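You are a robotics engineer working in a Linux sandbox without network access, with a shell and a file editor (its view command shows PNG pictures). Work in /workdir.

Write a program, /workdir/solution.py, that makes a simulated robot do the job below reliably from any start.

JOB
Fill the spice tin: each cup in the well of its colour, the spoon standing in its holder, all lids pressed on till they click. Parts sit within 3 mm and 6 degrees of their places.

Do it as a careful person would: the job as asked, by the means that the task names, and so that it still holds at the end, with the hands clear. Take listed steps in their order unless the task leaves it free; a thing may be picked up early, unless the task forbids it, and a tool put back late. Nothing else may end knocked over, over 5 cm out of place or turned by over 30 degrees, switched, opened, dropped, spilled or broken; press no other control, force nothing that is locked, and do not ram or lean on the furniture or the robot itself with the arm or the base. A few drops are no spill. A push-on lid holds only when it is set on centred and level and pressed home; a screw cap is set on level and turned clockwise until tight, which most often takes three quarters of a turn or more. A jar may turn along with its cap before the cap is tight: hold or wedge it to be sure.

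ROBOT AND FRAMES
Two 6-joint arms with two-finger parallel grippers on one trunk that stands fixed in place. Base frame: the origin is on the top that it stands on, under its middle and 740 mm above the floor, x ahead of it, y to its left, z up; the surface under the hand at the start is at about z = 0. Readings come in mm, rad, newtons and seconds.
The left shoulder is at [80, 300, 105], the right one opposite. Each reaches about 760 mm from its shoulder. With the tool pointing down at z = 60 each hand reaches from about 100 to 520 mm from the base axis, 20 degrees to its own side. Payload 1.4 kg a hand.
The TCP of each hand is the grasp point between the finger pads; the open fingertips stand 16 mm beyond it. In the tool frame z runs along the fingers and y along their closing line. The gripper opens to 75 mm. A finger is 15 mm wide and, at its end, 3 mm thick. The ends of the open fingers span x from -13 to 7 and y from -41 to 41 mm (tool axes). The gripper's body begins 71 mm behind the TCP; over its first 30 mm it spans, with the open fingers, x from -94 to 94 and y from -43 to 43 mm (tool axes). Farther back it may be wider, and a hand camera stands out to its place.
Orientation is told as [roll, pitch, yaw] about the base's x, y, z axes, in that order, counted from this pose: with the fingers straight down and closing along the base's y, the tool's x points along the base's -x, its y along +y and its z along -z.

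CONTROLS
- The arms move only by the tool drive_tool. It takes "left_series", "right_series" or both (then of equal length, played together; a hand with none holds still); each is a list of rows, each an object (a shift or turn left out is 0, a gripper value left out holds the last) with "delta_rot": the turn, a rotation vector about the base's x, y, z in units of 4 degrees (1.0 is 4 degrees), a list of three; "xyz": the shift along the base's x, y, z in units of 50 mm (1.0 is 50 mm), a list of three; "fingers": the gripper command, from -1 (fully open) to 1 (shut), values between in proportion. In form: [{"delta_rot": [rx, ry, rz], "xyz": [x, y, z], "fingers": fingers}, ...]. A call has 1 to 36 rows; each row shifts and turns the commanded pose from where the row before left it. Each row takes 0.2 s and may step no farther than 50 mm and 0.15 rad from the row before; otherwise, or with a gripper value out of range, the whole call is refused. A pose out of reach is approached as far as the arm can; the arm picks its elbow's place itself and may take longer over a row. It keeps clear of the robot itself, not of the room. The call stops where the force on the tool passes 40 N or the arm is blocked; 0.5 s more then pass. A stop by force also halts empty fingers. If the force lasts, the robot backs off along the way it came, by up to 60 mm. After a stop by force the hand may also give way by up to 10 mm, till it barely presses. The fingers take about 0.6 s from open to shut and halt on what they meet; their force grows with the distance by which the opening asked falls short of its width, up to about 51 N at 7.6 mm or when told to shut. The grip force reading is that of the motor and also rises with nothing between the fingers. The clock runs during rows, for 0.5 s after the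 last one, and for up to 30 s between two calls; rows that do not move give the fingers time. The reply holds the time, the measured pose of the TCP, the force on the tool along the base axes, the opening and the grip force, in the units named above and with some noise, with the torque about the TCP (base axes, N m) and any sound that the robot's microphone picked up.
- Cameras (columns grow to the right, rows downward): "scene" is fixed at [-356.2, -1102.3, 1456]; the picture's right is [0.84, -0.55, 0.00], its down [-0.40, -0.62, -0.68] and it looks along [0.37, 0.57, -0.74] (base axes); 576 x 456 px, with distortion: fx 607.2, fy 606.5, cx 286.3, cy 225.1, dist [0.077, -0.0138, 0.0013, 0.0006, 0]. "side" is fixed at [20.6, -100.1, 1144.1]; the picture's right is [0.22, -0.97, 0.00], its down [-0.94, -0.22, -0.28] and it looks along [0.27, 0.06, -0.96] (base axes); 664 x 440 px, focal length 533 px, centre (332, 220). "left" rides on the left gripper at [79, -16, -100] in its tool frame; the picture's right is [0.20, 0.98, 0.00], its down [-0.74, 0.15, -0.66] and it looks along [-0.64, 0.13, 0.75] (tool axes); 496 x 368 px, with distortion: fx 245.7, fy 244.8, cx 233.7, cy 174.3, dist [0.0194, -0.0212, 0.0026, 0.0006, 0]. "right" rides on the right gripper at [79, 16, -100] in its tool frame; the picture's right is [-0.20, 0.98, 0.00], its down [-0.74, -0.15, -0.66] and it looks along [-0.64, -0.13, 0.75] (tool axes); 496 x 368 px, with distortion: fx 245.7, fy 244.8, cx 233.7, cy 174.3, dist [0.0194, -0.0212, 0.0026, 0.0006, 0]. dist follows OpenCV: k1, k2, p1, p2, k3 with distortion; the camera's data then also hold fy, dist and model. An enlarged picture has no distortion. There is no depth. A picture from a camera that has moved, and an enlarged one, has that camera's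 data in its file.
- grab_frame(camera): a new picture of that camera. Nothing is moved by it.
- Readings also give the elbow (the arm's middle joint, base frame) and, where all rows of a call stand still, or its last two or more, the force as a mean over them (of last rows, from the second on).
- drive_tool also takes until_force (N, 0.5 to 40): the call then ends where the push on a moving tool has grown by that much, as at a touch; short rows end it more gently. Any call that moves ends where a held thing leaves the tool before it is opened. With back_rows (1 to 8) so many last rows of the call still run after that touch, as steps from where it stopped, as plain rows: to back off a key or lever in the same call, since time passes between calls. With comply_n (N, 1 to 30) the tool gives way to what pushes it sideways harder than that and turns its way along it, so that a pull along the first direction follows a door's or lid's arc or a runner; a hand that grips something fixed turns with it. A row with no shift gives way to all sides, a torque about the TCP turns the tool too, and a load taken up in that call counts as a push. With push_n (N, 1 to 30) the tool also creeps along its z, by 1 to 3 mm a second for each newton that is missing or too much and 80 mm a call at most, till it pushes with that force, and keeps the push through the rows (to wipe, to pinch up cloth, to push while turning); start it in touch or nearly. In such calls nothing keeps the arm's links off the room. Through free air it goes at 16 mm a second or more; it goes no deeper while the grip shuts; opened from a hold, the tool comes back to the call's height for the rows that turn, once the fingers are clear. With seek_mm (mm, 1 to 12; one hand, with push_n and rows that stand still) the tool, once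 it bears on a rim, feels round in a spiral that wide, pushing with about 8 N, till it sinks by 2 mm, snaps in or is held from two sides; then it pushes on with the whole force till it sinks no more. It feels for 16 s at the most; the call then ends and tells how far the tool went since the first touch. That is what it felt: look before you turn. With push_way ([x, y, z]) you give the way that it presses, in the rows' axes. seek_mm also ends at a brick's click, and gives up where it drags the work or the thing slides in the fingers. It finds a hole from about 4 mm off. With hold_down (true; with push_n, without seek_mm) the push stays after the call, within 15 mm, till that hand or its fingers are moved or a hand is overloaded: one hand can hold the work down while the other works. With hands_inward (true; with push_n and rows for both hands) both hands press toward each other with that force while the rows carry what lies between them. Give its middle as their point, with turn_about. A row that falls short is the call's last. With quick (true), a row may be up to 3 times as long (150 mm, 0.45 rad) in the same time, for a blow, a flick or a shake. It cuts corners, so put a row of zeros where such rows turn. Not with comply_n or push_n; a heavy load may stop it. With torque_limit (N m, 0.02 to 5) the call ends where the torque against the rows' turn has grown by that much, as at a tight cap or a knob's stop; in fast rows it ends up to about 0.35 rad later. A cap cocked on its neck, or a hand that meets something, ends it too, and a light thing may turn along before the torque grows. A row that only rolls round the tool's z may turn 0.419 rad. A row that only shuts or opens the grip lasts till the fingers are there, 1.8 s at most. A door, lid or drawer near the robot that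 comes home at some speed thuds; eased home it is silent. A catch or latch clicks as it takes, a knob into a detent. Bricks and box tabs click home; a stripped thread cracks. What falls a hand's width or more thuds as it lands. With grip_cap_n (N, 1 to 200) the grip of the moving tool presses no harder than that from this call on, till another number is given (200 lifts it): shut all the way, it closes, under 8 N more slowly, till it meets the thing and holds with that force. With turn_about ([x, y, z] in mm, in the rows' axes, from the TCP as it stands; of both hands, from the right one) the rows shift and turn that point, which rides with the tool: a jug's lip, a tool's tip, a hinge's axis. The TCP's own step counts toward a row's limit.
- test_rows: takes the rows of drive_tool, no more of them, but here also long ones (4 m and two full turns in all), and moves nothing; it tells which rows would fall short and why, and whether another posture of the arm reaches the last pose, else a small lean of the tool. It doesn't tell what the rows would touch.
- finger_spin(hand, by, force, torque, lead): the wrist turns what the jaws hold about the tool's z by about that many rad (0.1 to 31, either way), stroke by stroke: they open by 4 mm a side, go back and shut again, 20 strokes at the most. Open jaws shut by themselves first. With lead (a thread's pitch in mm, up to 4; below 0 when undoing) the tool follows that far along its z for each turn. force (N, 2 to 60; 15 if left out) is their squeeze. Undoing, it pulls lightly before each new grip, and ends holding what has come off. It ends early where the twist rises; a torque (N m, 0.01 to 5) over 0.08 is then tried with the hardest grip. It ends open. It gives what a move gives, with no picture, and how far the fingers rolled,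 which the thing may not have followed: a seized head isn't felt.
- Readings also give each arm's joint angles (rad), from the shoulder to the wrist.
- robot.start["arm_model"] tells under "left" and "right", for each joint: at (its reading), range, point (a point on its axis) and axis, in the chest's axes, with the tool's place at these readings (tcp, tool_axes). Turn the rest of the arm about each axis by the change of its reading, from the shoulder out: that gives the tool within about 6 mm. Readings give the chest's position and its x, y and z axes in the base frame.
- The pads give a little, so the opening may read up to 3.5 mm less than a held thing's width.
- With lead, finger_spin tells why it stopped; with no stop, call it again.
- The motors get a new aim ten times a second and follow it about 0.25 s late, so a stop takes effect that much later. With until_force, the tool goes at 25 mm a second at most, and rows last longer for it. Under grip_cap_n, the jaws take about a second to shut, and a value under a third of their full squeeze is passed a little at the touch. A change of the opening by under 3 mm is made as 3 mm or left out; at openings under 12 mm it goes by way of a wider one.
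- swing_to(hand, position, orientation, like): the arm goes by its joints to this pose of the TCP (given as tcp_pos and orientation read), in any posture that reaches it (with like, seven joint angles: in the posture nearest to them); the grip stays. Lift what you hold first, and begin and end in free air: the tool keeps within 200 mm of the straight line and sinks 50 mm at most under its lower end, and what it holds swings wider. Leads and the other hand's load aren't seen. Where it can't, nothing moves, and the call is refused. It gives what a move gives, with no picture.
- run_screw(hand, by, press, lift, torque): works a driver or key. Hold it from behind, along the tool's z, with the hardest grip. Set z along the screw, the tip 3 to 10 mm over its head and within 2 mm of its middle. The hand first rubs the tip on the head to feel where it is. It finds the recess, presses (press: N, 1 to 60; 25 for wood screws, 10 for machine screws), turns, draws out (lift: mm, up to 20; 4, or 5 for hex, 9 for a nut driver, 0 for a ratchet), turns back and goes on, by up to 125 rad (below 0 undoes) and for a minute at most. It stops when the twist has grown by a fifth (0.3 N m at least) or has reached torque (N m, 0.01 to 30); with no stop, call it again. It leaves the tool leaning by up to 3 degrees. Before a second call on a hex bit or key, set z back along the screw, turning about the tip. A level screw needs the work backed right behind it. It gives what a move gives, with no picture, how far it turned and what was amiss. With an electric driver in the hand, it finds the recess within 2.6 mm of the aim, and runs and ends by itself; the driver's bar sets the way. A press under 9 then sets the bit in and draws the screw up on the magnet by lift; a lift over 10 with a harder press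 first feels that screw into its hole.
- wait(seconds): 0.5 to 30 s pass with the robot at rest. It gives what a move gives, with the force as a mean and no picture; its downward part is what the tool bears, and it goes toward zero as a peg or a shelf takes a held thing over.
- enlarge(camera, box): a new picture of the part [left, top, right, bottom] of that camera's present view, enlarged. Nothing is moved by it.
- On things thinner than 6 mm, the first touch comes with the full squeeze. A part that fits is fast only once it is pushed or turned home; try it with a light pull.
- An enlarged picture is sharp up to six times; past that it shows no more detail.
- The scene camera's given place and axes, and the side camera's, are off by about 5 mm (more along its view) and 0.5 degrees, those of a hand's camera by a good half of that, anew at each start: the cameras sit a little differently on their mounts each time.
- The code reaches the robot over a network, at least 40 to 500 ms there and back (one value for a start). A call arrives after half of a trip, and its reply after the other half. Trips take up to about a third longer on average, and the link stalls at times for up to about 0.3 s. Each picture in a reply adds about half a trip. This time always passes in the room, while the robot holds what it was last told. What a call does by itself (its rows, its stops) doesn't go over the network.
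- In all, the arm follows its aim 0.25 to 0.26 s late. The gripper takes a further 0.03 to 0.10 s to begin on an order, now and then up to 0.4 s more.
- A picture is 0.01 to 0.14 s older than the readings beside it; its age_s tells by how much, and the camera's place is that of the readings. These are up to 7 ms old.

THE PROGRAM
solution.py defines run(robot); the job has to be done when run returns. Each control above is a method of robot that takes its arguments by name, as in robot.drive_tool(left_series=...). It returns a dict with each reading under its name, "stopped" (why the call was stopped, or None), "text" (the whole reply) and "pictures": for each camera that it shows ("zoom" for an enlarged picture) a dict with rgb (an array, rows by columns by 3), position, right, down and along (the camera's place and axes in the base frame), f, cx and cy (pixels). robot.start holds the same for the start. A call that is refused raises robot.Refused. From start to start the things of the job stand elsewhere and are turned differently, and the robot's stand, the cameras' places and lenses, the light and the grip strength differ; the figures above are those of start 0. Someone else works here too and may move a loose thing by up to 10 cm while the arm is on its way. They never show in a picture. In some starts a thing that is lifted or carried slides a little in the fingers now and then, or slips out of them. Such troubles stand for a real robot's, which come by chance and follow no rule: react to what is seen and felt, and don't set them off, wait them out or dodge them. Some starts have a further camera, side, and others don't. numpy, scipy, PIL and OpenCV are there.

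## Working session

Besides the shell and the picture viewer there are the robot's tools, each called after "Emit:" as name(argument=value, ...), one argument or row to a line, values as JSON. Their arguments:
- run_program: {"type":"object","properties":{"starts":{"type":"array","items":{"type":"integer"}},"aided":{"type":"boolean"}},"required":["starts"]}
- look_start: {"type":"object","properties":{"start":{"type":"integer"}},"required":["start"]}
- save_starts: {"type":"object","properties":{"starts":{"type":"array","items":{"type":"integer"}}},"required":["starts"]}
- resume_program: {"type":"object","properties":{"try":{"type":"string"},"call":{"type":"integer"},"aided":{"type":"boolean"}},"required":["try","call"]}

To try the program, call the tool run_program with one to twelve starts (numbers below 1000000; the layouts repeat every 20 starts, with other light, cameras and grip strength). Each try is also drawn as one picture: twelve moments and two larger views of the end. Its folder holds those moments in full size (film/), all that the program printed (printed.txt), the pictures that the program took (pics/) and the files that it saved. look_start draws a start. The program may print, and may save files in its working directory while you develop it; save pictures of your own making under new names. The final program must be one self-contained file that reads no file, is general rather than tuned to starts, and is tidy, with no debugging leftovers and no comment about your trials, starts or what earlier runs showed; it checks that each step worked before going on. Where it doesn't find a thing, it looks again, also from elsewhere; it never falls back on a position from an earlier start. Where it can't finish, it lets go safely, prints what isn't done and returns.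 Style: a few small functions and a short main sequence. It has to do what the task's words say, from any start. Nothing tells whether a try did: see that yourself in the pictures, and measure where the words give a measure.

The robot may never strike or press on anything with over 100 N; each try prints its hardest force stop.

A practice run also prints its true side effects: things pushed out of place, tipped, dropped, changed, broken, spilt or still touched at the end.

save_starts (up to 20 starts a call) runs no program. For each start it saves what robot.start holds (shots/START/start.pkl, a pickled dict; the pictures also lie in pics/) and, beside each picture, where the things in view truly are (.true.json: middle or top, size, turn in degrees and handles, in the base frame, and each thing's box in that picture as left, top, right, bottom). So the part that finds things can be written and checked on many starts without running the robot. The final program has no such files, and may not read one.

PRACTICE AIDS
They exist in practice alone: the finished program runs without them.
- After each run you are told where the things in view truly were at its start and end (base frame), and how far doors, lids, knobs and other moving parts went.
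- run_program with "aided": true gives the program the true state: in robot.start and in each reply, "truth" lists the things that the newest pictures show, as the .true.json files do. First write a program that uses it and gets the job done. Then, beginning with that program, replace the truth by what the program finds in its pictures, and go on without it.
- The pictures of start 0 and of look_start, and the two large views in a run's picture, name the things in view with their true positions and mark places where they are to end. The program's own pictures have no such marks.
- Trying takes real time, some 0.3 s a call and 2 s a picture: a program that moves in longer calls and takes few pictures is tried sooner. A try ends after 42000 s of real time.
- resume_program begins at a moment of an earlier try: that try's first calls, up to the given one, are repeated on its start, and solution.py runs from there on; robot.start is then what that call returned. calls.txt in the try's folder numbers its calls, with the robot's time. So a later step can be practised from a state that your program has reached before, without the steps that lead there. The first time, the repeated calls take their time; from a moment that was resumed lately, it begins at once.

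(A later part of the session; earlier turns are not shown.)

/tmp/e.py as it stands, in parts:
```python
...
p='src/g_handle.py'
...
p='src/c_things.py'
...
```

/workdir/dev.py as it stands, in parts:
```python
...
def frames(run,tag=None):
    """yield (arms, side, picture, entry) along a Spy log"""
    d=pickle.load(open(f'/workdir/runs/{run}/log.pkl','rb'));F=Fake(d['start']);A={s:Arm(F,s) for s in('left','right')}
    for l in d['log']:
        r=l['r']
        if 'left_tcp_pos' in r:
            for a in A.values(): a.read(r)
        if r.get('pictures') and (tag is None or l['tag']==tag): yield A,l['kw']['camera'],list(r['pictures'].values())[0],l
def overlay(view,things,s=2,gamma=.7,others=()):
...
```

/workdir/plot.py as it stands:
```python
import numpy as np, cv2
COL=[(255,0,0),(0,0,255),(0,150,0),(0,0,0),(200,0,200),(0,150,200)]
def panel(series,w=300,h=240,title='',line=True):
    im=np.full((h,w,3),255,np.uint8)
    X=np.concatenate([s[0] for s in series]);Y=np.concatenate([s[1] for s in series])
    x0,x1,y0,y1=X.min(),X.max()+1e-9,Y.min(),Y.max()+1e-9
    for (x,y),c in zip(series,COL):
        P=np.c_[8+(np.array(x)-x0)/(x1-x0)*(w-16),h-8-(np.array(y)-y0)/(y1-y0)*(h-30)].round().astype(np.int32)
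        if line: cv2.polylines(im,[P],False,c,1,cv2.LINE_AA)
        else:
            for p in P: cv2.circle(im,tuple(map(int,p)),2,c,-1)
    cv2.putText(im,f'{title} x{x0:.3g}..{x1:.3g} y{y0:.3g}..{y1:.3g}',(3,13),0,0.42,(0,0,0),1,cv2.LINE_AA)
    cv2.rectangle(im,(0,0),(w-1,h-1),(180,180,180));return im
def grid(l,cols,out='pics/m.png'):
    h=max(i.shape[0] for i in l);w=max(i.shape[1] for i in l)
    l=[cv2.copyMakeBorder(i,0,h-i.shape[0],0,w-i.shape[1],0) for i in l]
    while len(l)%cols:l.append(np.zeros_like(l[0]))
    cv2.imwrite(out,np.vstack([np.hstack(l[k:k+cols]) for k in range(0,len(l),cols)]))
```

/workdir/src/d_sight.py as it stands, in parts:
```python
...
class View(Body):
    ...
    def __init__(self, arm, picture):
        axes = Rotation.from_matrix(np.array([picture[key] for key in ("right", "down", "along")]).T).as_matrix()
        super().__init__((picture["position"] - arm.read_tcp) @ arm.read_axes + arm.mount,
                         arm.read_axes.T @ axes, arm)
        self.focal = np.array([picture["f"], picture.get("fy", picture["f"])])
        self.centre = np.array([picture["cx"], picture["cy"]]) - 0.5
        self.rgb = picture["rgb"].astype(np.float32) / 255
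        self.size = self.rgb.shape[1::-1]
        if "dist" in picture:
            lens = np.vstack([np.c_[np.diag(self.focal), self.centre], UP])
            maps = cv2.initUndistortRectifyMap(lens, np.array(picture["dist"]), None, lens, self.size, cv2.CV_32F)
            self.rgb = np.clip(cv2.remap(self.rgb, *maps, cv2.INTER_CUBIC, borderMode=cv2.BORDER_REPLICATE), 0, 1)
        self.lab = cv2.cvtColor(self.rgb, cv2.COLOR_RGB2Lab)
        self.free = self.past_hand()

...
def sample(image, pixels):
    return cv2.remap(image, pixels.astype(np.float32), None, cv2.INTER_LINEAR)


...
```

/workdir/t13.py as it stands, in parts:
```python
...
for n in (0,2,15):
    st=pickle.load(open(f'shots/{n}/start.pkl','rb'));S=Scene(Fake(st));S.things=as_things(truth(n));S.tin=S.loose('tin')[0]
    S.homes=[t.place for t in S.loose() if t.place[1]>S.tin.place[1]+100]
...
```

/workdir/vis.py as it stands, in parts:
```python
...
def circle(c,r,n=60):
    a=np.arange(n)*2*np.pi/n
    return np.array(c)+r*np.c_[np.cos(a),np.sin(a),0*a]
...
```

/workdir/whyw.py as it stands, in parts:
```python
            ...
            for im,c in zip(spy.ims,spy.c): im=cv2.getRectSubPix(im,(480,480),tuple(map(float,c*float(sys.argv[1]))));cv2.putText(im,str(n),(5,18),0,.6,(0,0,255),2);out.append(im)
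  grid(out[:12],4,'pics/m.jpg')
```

```bash
cd /workdir && cat > t14.py <<'E'
from dev import *
out=[]
for n in range(20):
    st=pickle.load(open(f'shots/{n}/start.pkl','rb'));p=st['pictures'].get('side',st['pictures']['scene'])
    A=np.array([p[k] for k in('right','down','along')]).T
    X,Y=np.meshgrid(np.arange(560,-60,-2.2),np.arange(460,-620,-2.2),indexing='ij');P=(np.dstack([X,Y,0*X])-p['position'])@A
    u=P[...,:2]/P[...,2:];r2=(u**2).sum(2)[...,None]
    if 'dist' in p: u=u*(1+p['dist'][0]*r2+p['dist'][1]*r2**2)
    im=sample(p['rgb'],u*p['f']+[p['cx'],p['cy']])[...,::-1].copy()
    for x in(100,200): cv2.line(im,(0,int((560-x)/2.2)),(20,int((560-x)/2.2)),(0,0,255),1)
    cv2.circle(im,(int(460/2.2),int(560/2.2)),3,(0,0,255),-1);cv2.putText(im,str(n),(5,18),0,.6,(0,0,255),2);out.append(im)
grid(out,4,'pics/m.jpg')
E
python t14.py
```

```text
(no output)
```

View /workdir/pics/m.jpg

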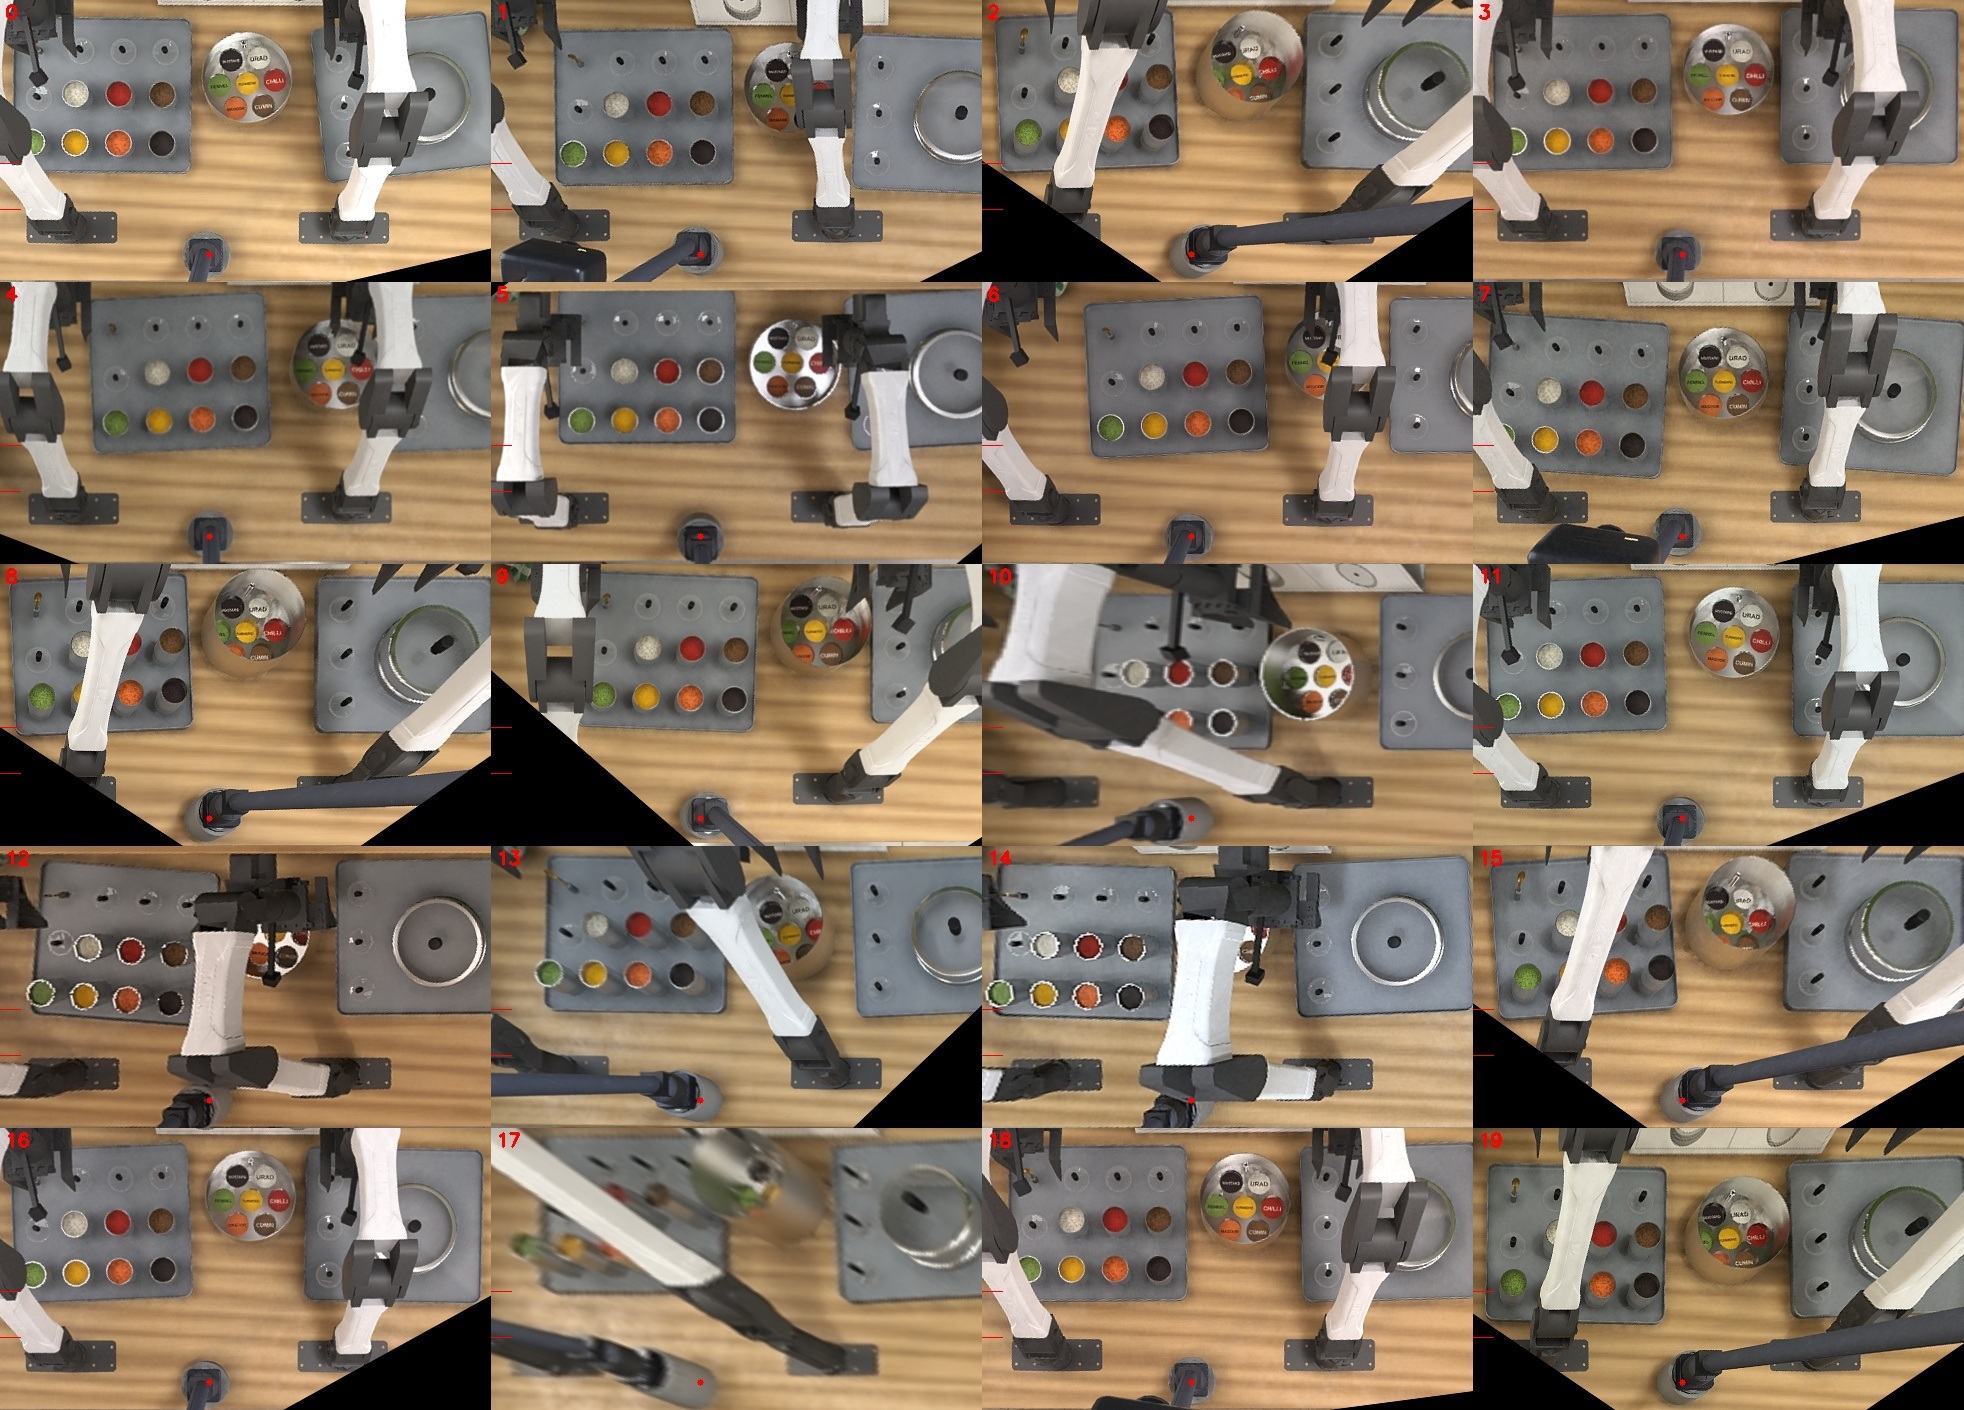

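```bash
cd /workdir && wc -l src/*.py && cat src/a_base.py src/b_arm.py src/c_things.py
```

```text
   99 src/a_base.py
  194 src/b_arm.py
  111 src/c_things.py
  130 src/d_sight.py
  124 src/e_spot.py
  126 src/f_scene.py
  210 src/g_handle.py
  189 src/h_job.py
   52 src/m_main.py
   55 src/z_dev.py
 1290 total
"""Fill the spice tin: the spoon, the seven cups, their lids, and last the big lid."""
import collections
import copy
import itertools

import cv2
import numpy as np
from scipy.ndimage import gaussian_filter1d
from scipy.optimize import linear_sum_assignment
from scipy.spatial.transform import Rotation

# Lengths are in mm and angles in degrees, except for joint angles and rotation vectors.
UP = np.array([0.0, 0.0, 1.0])
DOWN = np.diag([-1.0, 1.0, -1.0])          # tool axes with the fingers straight down


class Trouble(Exception):
    """A step did not work out."""


# ---------------------------------------------------------------- geometry

def rot(vector):
    return cv2.Rodrigues(np.asarray(vector, float))[0]


def rotvec(matrix):
    return Rotation.from_matrix(matrix).as_rotvec()


def unit(vectors):
    return vectors / (np.linalg.norm(vectors, axis=-1, keepdims=True) + 1e-9)


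def heading(degrees):
    angle = np.radians(degrees)
    return np.stack([np.cos(angle), np.sin(angle), 0 * angle], -1)


def bearing(vector):
    return np.degrees(np.arctan2(vector[1], vector[0]))


def wrap(degrees, period=360.0):
    return (degrees + period / 2) % period - period / 2


def apart(a, b):
    return float(np.hypot(a[0] - b[0], a[1] - b[1]))


def at_height(point, z):
    return np.array([point[0], point[1], z], float)


def turned(yaw):
    return rot(UP * np.radians(yaw))


def yaw_of(axes):
    return bearing(axes[:, 1]) - 90


def tool_axes(yaw, lean):
    """Tool axes: the fingers lean toward `yaw` and close level across it."""
    return turned(yaw) @ rot([0, -np.radians(lean), 0]) @ DOWN


class Body:
    """Something with a pose, which is kept in the frame of its parent."""

    def __init__(self, place, axes=np.eye(3), parent=None):
        self.place, self.axes, self.parent = np.array(place, float), axes, parent

    def pose(self):
        if self.parent is None:
            return self.place, self.axes
        place, axes = self.parent.pose()
        return place + axes @ self.place, axes @ self.axes

    def world(self, points):
        place, axes = self.pose()
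        return place + points @ axes.T

    def local(self, points):
        place, axes = self.pose()
        return (points - place) @ axes

    def attach(self, parent):
        """Ride on another parent, or on none, from now on."""
        self.place, self.axes = self.pose()
        self.parent = parent
        if parent is not None:
            self.place, self.axes = parent.local(self.place), parent.pose()[1].T @ self.axes

    def rides_on(self, other):
        return self is other or (self.parent is not None and self.parent.rides_on(other))


# ---------------------------------------------------------------- the arms

JOINTS = [0, 1, 3, 4, 5, 6]                       # the readings that belong to real joints
PLAY = np.array([7, 18, 18, 13, 11, 11]) / 1000   # rad by which friction holds each joint back
STIFFNESS = np.array([80, 80, 80, 10, 10, 10]) * 1000     # N mm for each rad that a joint lags
FULL_OPEN = 75.0
LEAST_BEND = 0.7                                  # reading of the elbow; the arm is straight at about 0.25


class Chain:
    """Kinematics of one arm."""

    def __init__(self, model, chest):
        self.rest = np.array(model["at"])[JOINTS]
        self.limits = np.array(model["range"])[JOINTS]
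        self.points = np.array(model["point"])[JOINTS] + chest
        self.axes = unit(np.array(model["axis"])[JOINTS])
        self.tcp = np.array(model["tcp"]) + chest
        self.tool = Rotation.from_matrix(np.array(model["tool_axes"]).T).as_matrix()
        self.base = self.points[0]

    def forward(self, q):
        """TCP, tool axes and Jacobian (with 200 mm to a rad of turn)."""
        turn, shift, points, axes = np.eye(3), np.zeros(3), [], []
        for point, axis, angle in zip(self.points, self.axes, q - self.rest):
            points.append(turn @ point + shift)
            axes.append(turn @ axis)
            turn = turn @ rot(axis * angle)
            shift = points[-1] - turn @ point
        tcp, axes = turn @ self.tcp + shift, np.array(axes)
        return tcp, turn @ self.tool, np.vstack([np.cross(axes, tcp - points).T, 200 * axes.T])

    def nearest(self, tcp, axes, q=None, margin=0.0):
        """The joint angles that come nearest to a pose, and whether they reach it."""
        if q is None:
            q = self.rest.copy()
            q[0] = self.axes[0, 2] * np.radians(bearing(tcp - self.base))
        for _ in range(30):
            here, now, jacobian = self.forward(q)
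            error = np.r_[tcp - here, 200 * rotvec(axes @ now.T)]
            if np.linalg.norm(error) < 0.02:
                return q, True
            step = np.linalg.solve(jacobian.T @ jacobian + 4 * np.eye(6), jacobian.T @ error)
            q = np.clip(q + step / max(1, 2 * np.abs(step).max()),
                        self.limits[:, 0] + margin, self.limits[:, 1] - margin)
        return q, False


class Arm(Body):
    """One arm. Its pose is that of the TCP: the readings, corrected by what its camera has seen."""

    def __init__(self, robot, side):
        super().__init__(np.zeros(3))
        self.robot, self.side = robot, side
        self.chain = Chain(robot.start["arm_model"][side], np.array(robot.start["chest position"]))
        self.skew, self.shift = np.eye(3), np.zeros(3)   # true pose against the readings
        self.mount = np.zeros(3)                         # true place of the camera against the given one
        self.slack = np.zeros(6)                         # command minus joint angle
        self.way, self.lead = np.ones(6), PLAY           # how the joints ran in the last landing
        self.yaw_doubt = 0.05 ** 2                       # variance of the skew about z
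        self.held, self.grasp = None, None               # what it holds, and how
        self.snaps = 0
        self.read(robot.start)

    def read(self, reply):
        self.read_tcp = np.array(reply[self.side + "_tcp_pos"])
        self.read_axes = Rotation.from_euler("xyz", reply[self.side + "_orientation"]).as_matrix() @ DOWN
        self.place, self.axes = self.read_tcp + self.shift, self.skew @ self.read_axes
        self.width = reply[self.side + "_grip_width"]
        self.force = np.array(reply[self.side + "_contact_force"])
        coarse = np.array(reply[self.side + "_joint angles"])[JOINTS]
        here, _, jacobian = self.chain.forward(coarse)
        self.q = coarse + np.linalg.pinv(jacobian[:3]) @ (self.read_tcp - here)

    def learn(self):
        """Keep what a fit has changed in the pose as the correction of the readings."""
        self.skew, self.shift = self.axes @ self.read_axes.T, self.place - self.read_tcp

    def adjust(self, shift):
        """Take the hand to be elsewhere than was thought."""
        self.place, self.shift = self.place + shift, self.shift + shift

    def nearest(self, tcp, axes, near=None, margin=0.0):
        return self.chain.nearest(tcp - self.shift, self.skew.T @ axes, near, margin)

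    def reaches(self, tcp, axes):
        """Whether the pose can be had clear of the joints' limits, and with the elbow bent enough to steer finely."""
        q, reached = self.nearest(tcp, axes, margin=0.07)
        return reached and q[2] > LEAST_BEND

    def solve(self, tcp, axes, near=None):
        q, reached = self.nearest(tcp, axes, near)
        if not reached:
            raise Trouble(f"the {self.side} hand cannot reach {np.round(tcp)}")
        return q

    def drive(self, commands, opening=None, rest=0, **options):
        """Play joint commands as rows, and keep track of the slack in each joint."""
        command = self.q + self.slack
        last, rows = self.chain.forward(command), []
        for command in commands:
            pose = self.chain.forward(command)
            shift, turn = pose[0] - last[0], rotvec(pose[1] @ last[1].T)
            parts = int(max(np.linalg.norm(shift) / 48, np.linalg.norm(turn) / 0.145)) + 1
            rows += [{"xyz": list(shift / 50 / parts), "delta_rot": list(np.degrees(turn) / 4 / parts)}] * parts
            last = pose
        rows += [{"xyz": [0, 0, 0]}] * rest
        if opening is not None:
            rows = [dict(row, fingers=float(np.clip(1 - 2 * opening / FULL_OPEN, -1, 1))) for row in rows]
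        for first in range(0, len(rows), 36):
            reply = self.robot.drive_tool(**{self.side + "_series": rows[first:first + 36]}, **options)
            self.read(reply)
            self.snaps += "snap" in str(reply.get("heard"))
            if reply["stopped"]:
                self.slack = np.zeros(6)
                raise Trouble(reply["stopped"])
        self.slack = command - self.q

    def follow(self, path, **options):
        """Go through joint postures, leading each joint by its friction."""
        commands, last, lead, before = [], self.q, self.slack.copy(), self.q
        for q in path:
            moves = np.abs(q - last) > 0.001
            lead = np.where(moves, np.sign(q - last) * PLAY, lead)
            last = np.where(moves, q, last)
            commands.append(last + lead)
        self.drive(commands, rest=2, **options)
        slid = (np.abs(self.q - before) > 0.01) & (np.abs(self.q - path[-1]) < 0.05)
        self.slack += np.where(slid, 0.3 * (lead - self.slack), 0)

    def swing(self, tcp, axes, **options):
        """Move to a pose in free air, on a straight line as far as the arm's reach allows."""
        goal, path, ends = self.solve(tcp, axes), [self.q], []
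        for place, own in ((self.place, self.axes), (tcp, axes)):
            ends.append((wrap(yaw_of(own) - bearing(place - self.chain.base)), turned(-yaw_of(own)) @ own))
        (twist, lean), (last_twist, last_lean) = ends
        count = int(max(np.linalg.norm(tcp - self.place) / 30, np.abs(goal - self.q).max() / 0.1)) + 2
        for step in range(1, count):
            part = step / count
            place = self.place + part * (tcp - self.place)
            yaw = bearing(place - self.chain.base) + twist + part * (last_twist - twist)
            q, reached = self.nearest(place, turned(yaw) @ rot(part * rotvec(last_lean @ lean.T)) @ lean, path[-1])
            path.append(q if reached else path[-1] + (goal - path[-1]) / (count - step + 1))
        self.follow(path[1:] + [goal], **options)

    def plumb_line(self, tcp, axes, heights):
        """The postures at these heights over a pose, and which joints have a way to run between them."""
        path = np.array([self.nearest(tcp + UP * height, axes, self.q)[0] for height in heights])
        return path, np.abs(path[-1] - path[0]) > 0.0004 * min(abs(heights[-1] - heights[0]), 30)

    def lift(self, height, **options):
        """Go straight up, or down. Joints with hardly any way are left alone, as they would jump."""
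        path, runs = self.plumb_line(self.place, self.axes, np.linspace(0, height, int(abs(height) / 9) + 2))
        way = np.sign(path[-1] - path[0])
        lead = np.where(self.slack * way > 0, way * np.minimum(self.slack * way, 1.5 * PLAY), way * PLAY)
        self.drive([np.where(runs, q + lead, self.q + self.slack) for q in path[1:]], rest=1, **options)

    def land(self, tcp, axes, rise):
        """Come straight down on a pose from `rise` above it. Up there, joints with hardly any way take a run-up."""
        goal = self.solve(tcp, axes, self.q)
        path, runs = self.plumb_line(tcp, axes, np.linspace(rise, 0, int(rise / 9) + 2))
        way = np.where(runs, np.sign(goal - path[0]), 1)
        lead = np.where(way == self.way, self.lead, way * PLAY)
        stays, now = ~runs & (np.abs(goal - self.q) < 0.0012), self.q + self.slack
        if tcp[2] + rise > self.place[2] + 5:
            self.lift(tcp[2] + rise - self.place[2])
        top = np.where(runs, path[0] - way * PLAY, now)
        run_up = [goal - PLAY - 0.03] * 2 + [goal + lead - back for back in (0.02, 0.01, 0, 0)]
        self.drive([np.where(runs | stays, top, q) for q in run_up]
                   + [np.where(stays, now, np.where(runs, q, goal) + lead) for q in path], rest=1)
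        self.way, self.lead = way, lead + 0.4 * np.where(stays, 0, self.slack - lead)

    def settle(self, tcp, axes, rise, within):
        """Land again and again, till the readings show the TCP close to its goal."""
        for attempt in range(5):
            self.land(tcp, axes, rise)
            if apart(self.place, tcp) < within * (1 + attempt / 4) and abs(self.place[2] - tcp[2]) < 2.5:
                return

    def press(self, forces):
        """Press straight down, harder and harder, till something snaps."""
        before, snaps = self.q + self.slack, self.snaps
        give = -self.chain.forward(self.q)[2][2] / STIFFNESS
        for force in forces:
            self.drive([before + give * (force - 3), before + give * force], rest=2)
            note("press", force, self.force, self.place)
            if self.snaps > snaps:
                break
        self.drive([before + give * force / 2, before])

    def grip(self, opening, **options):
        self.drive([], opening=opening, rest=4, **options)


# ---------------------------------------------------------------- the things

# A shape has its origin in the middle of its foot. Rings are round edges: (x, y, z, radius, side), where side
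# is 0 for all round, 1 for the near side alone and -1 for the far side. Tubes are its bulk: (x, y, bottom, top,
# inner radius, outer radius). Posts are tubes whose sides show. Grip is the height and width at which it is held.
Shape = collections.namedtuple("Shape", "rings tubes posts radius height grip")
TRAY = 4.0
WELLS = {"turmeric": np.zeros(3), "urad": 61.3 * heading(-30), "mustard": 61.3 * heading(30),
         "chilli": 61.3 * heading(-90), "cumin": 61.3 * heading(-150), "fennel": 61.3 * heading(90),
         "masoor": 61.3 * heading(150)}          # in the order of the instruction sheet
HOLDER = np.array([82.2, 0.0, 29.3])              # the mouth of the spoon's holder
TIN = Shape([(x, y, 11.7, 25.7, 0) for x, y, _ in WELLS.values()]
            + [(0, 0, 50, 96, 0), (0, 0, 50, 95, 0), (82.2, 0, 28.6, 3.25, 0), (82.2, 0, 29, 5.5, -1)],
            [(0, 0, 0, 50, 95, 96)], [(82.2, 0, 12, 28.5, 0, 5.8)], 96, 50, None)
CUP = Shape([(0, 0, 42, 28, 0), (0, 0, 42, 26.5, 0)], [(0, 0, 0, 42, 0, 28)], [], 28, 42, (38.5, 56, [(-1, 10), (-3.5, 10), (-5.5, 10), (1.5, 10)]))
LID = Shape([(0, 0, 6, 29, 0), (0, 0, 6.8, 4.6, 1), (0, 0, 23.5, 5.65, -1)], [], [(0, 0, 11, 22.5, 0, 6)],
            29, 24, (17, 12, [(1, 10)]))
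BIG_LID = Shape([(0, 0, 30.4, 85.2, 0), (0, 0, 28, 95.3, -1), (0, 0, 12.3, 96.2, 1), (0, 0, 9.5, 98.2, 1),
                 (0, 0, 31.4, 11.1, 1), (0, 0, 51.5, 12.2, -1)], [(0, 0, 0, 28, 88, 95.3)],
                [(0, 0, 35, 50.5, 0, 12.6)], 100, 52, (43, 25, [(1, 10)]))
SPOON = Shape([(0, 0, 0, 2.5, 1)], [(0, 0, 36, 51, 0, 2)], [(0, 0, 0, 32, 0, 2.5)], 8, 53, (43, 6, [(-2, 7)]))
HANDLE = SPOON._replace(rings=[(0, 0, 0, 2, 1)], tubes=[], posts=[(0, 0, 0.6, 25, 0, 2.5)])
SPOON_IN_STAND = SPOON._replace(rings=[(0, 0, 0, 6.8, 1), (0, 0, 15.9, 3.76, 0), (0, 0, 15.9, 6.8, -1)],
                                posts=[(0, 0, 0, 15.5, 0, 6.8), (0, 0, 16, 32, 0, 2.5)])
BOWL, BOWL_SIZE = np.array([-2.1, 0, 42.9]), np.array([4.7, 7.5, 10.1])    # half an ellipsoid, hollow toward -x
FINGER = np.array([[-39.4, 1, -26.1], [-5.7, 0, 15.9], [6.7, 0, 16], [7.2, 2.7, 17.1], [7.3, 7.7, -11],
                   [7.3, 19.6, -39.4]])           # outline from the camera's side; y counts from the pad


def both_fingers(points, opening):
    return [(points + [0, opening / 2, 0]) * [1, side, 1] for side in (1, -1)]


def stroke(start, end, count):
    """Points along a straight edge, and its direction at each."""
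    parts = (np.arange(count)[:, None] + 0.7) / (count + 0.4)
    return start + parts * (end - start), np.tile(unit(end - start), (count, 1))


class Thing(Body):
    def __init__(self, name, shape, place, axes=np.eye(3), parent=None):
        super().__init__(place, axes, parent)
        self.name, self.shape = name, shape

    def corners(self, margin):
        """Points all round its foot and its top."""
        circle = (self.shape.radius + margin) * heading(np.arange(0, 360, 30))
        return self.world(np.vstack([circle, circle + UP * self.shape.height]))

    def overlaps(self, other):
        """Whether the two stand where both cannot."""
        mine, theirs = self.pose()[0], other.pose()[0]
        return abs(mine[2] - theirs[2]) < 20 and apart(mine, theirs) < self.shape.radius + other.shape.radius - 12

    def gap(self, points):
        """How near the points come to it, or to the room under it."""
        points, gaps = self.local(points), []
        for x, y, _, top, inner, outer in self.shape.tubes + self.shape.posts:
            reach = np.linalg.norm(points[:, :2] - [x, y], axis=1)
            aside, above = np.maximum(inner - reach, reach - outer), points[:, 2] - top
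            gaps.append(np.where((aside > 0) & (above > 0), np.hypot(aside, above), np.maximum(aside, above)).min())
        return min(gaps)

    def edges(self, eye):
        """Points and directions of the edges that may show from `eye`; all in the thing's frame."""
        found = []
        for x, y, z, radius, side in self.shape.rings:
            angles = np.linspace(-180, 180, int(12 * np.sqrt(radius)), endpoint=False)
            angles = angles[side * heading(angles)[:, 0] >= 0.45 * abs(side)] + bearing(eye - [x, y, 0])
            found.append(([x, y, z] + radius * heading(angles), heading(angles + 90)))
        for x, y, bottom, top, _, radius in self.shape.posts:
            for side in radius * heading(bearing(eye - [x, y, 0]) + np.array([-90, 90])):
                found.append(stroke(side + [x, y, bottom], side + [x, y, top], int((top - bottom) / 2) + 1))
        return [np.vstack(part) for part in zip(*found)]

    def hides(self, points, eye, margin):
        """Which points it hides from `eye`, if it were thicker by `margin`."""
        points, eye = self.local(points), self.local(eye)
        hidden, rays = np.zeros(len(points), bool), eye - points
        for x, y, bottom, top, inner, outer in self.shape.tubes + self.shape.posts:
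            ends = (np.array([[bottom - margin], [top + margin]]) - points[:, 2]) / (rays[:, 2] + 1e-6)
            first, last = np.sort(np.clip(ends, 0, 1), axis=0)
            start, way = points[:, :2] - [x, y], rays[:, :2]
            closest = np.clip(-(start * way).sum(1) / (way * way).sum(1), first, last)
            reach = np.linalg.norm(start + np.array([closest, first, last])[..., None] * way, axis=2)
            hidden |= (last > first) & (reach[0] < outer + margin) & (reach.max(0) > inner + margin)
        return hidden


class Spoon(Thing):
    def edges(self, eye):
        """Those of its handle, the rim of its bowl, and the outline of the bowl's back."""
        found, circle = [super().edges(eye)], heading(np.arange(0, 360, 12))[:, :2]
        for facing in (np.array([1, 0, 0]), unit((eye - BOWL) / BOWL_SIZE)):
            across = unit(np.cross(facing, UP))
            points = circle @ [across, np.cross(across, facing)]
            points = points[(points[:, 0] >= 0) & (points[:, 2] > -0.9)]
            found.append((BOWL + points * BOWL_SIZE, unit(np.cross(facing, points) * BOWL_SIZE)))
        return [np.vstack(part) for part in zip(*found)]


class Fingers(Thing):
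    def __init__(self, arm):
        super().__init__("fingers", None, np.zeros(3), parent=arm)

    def edges(self, eye):
        found = [stroke(start, end, count) for outline in both_fingers(FINGER, self.parent.width)
                 for start, end, count in zip(outline, outline[1:], (12, 3, 2, 8, 10))]
        return [np.vstack(part) for part in zip(*found)]
```

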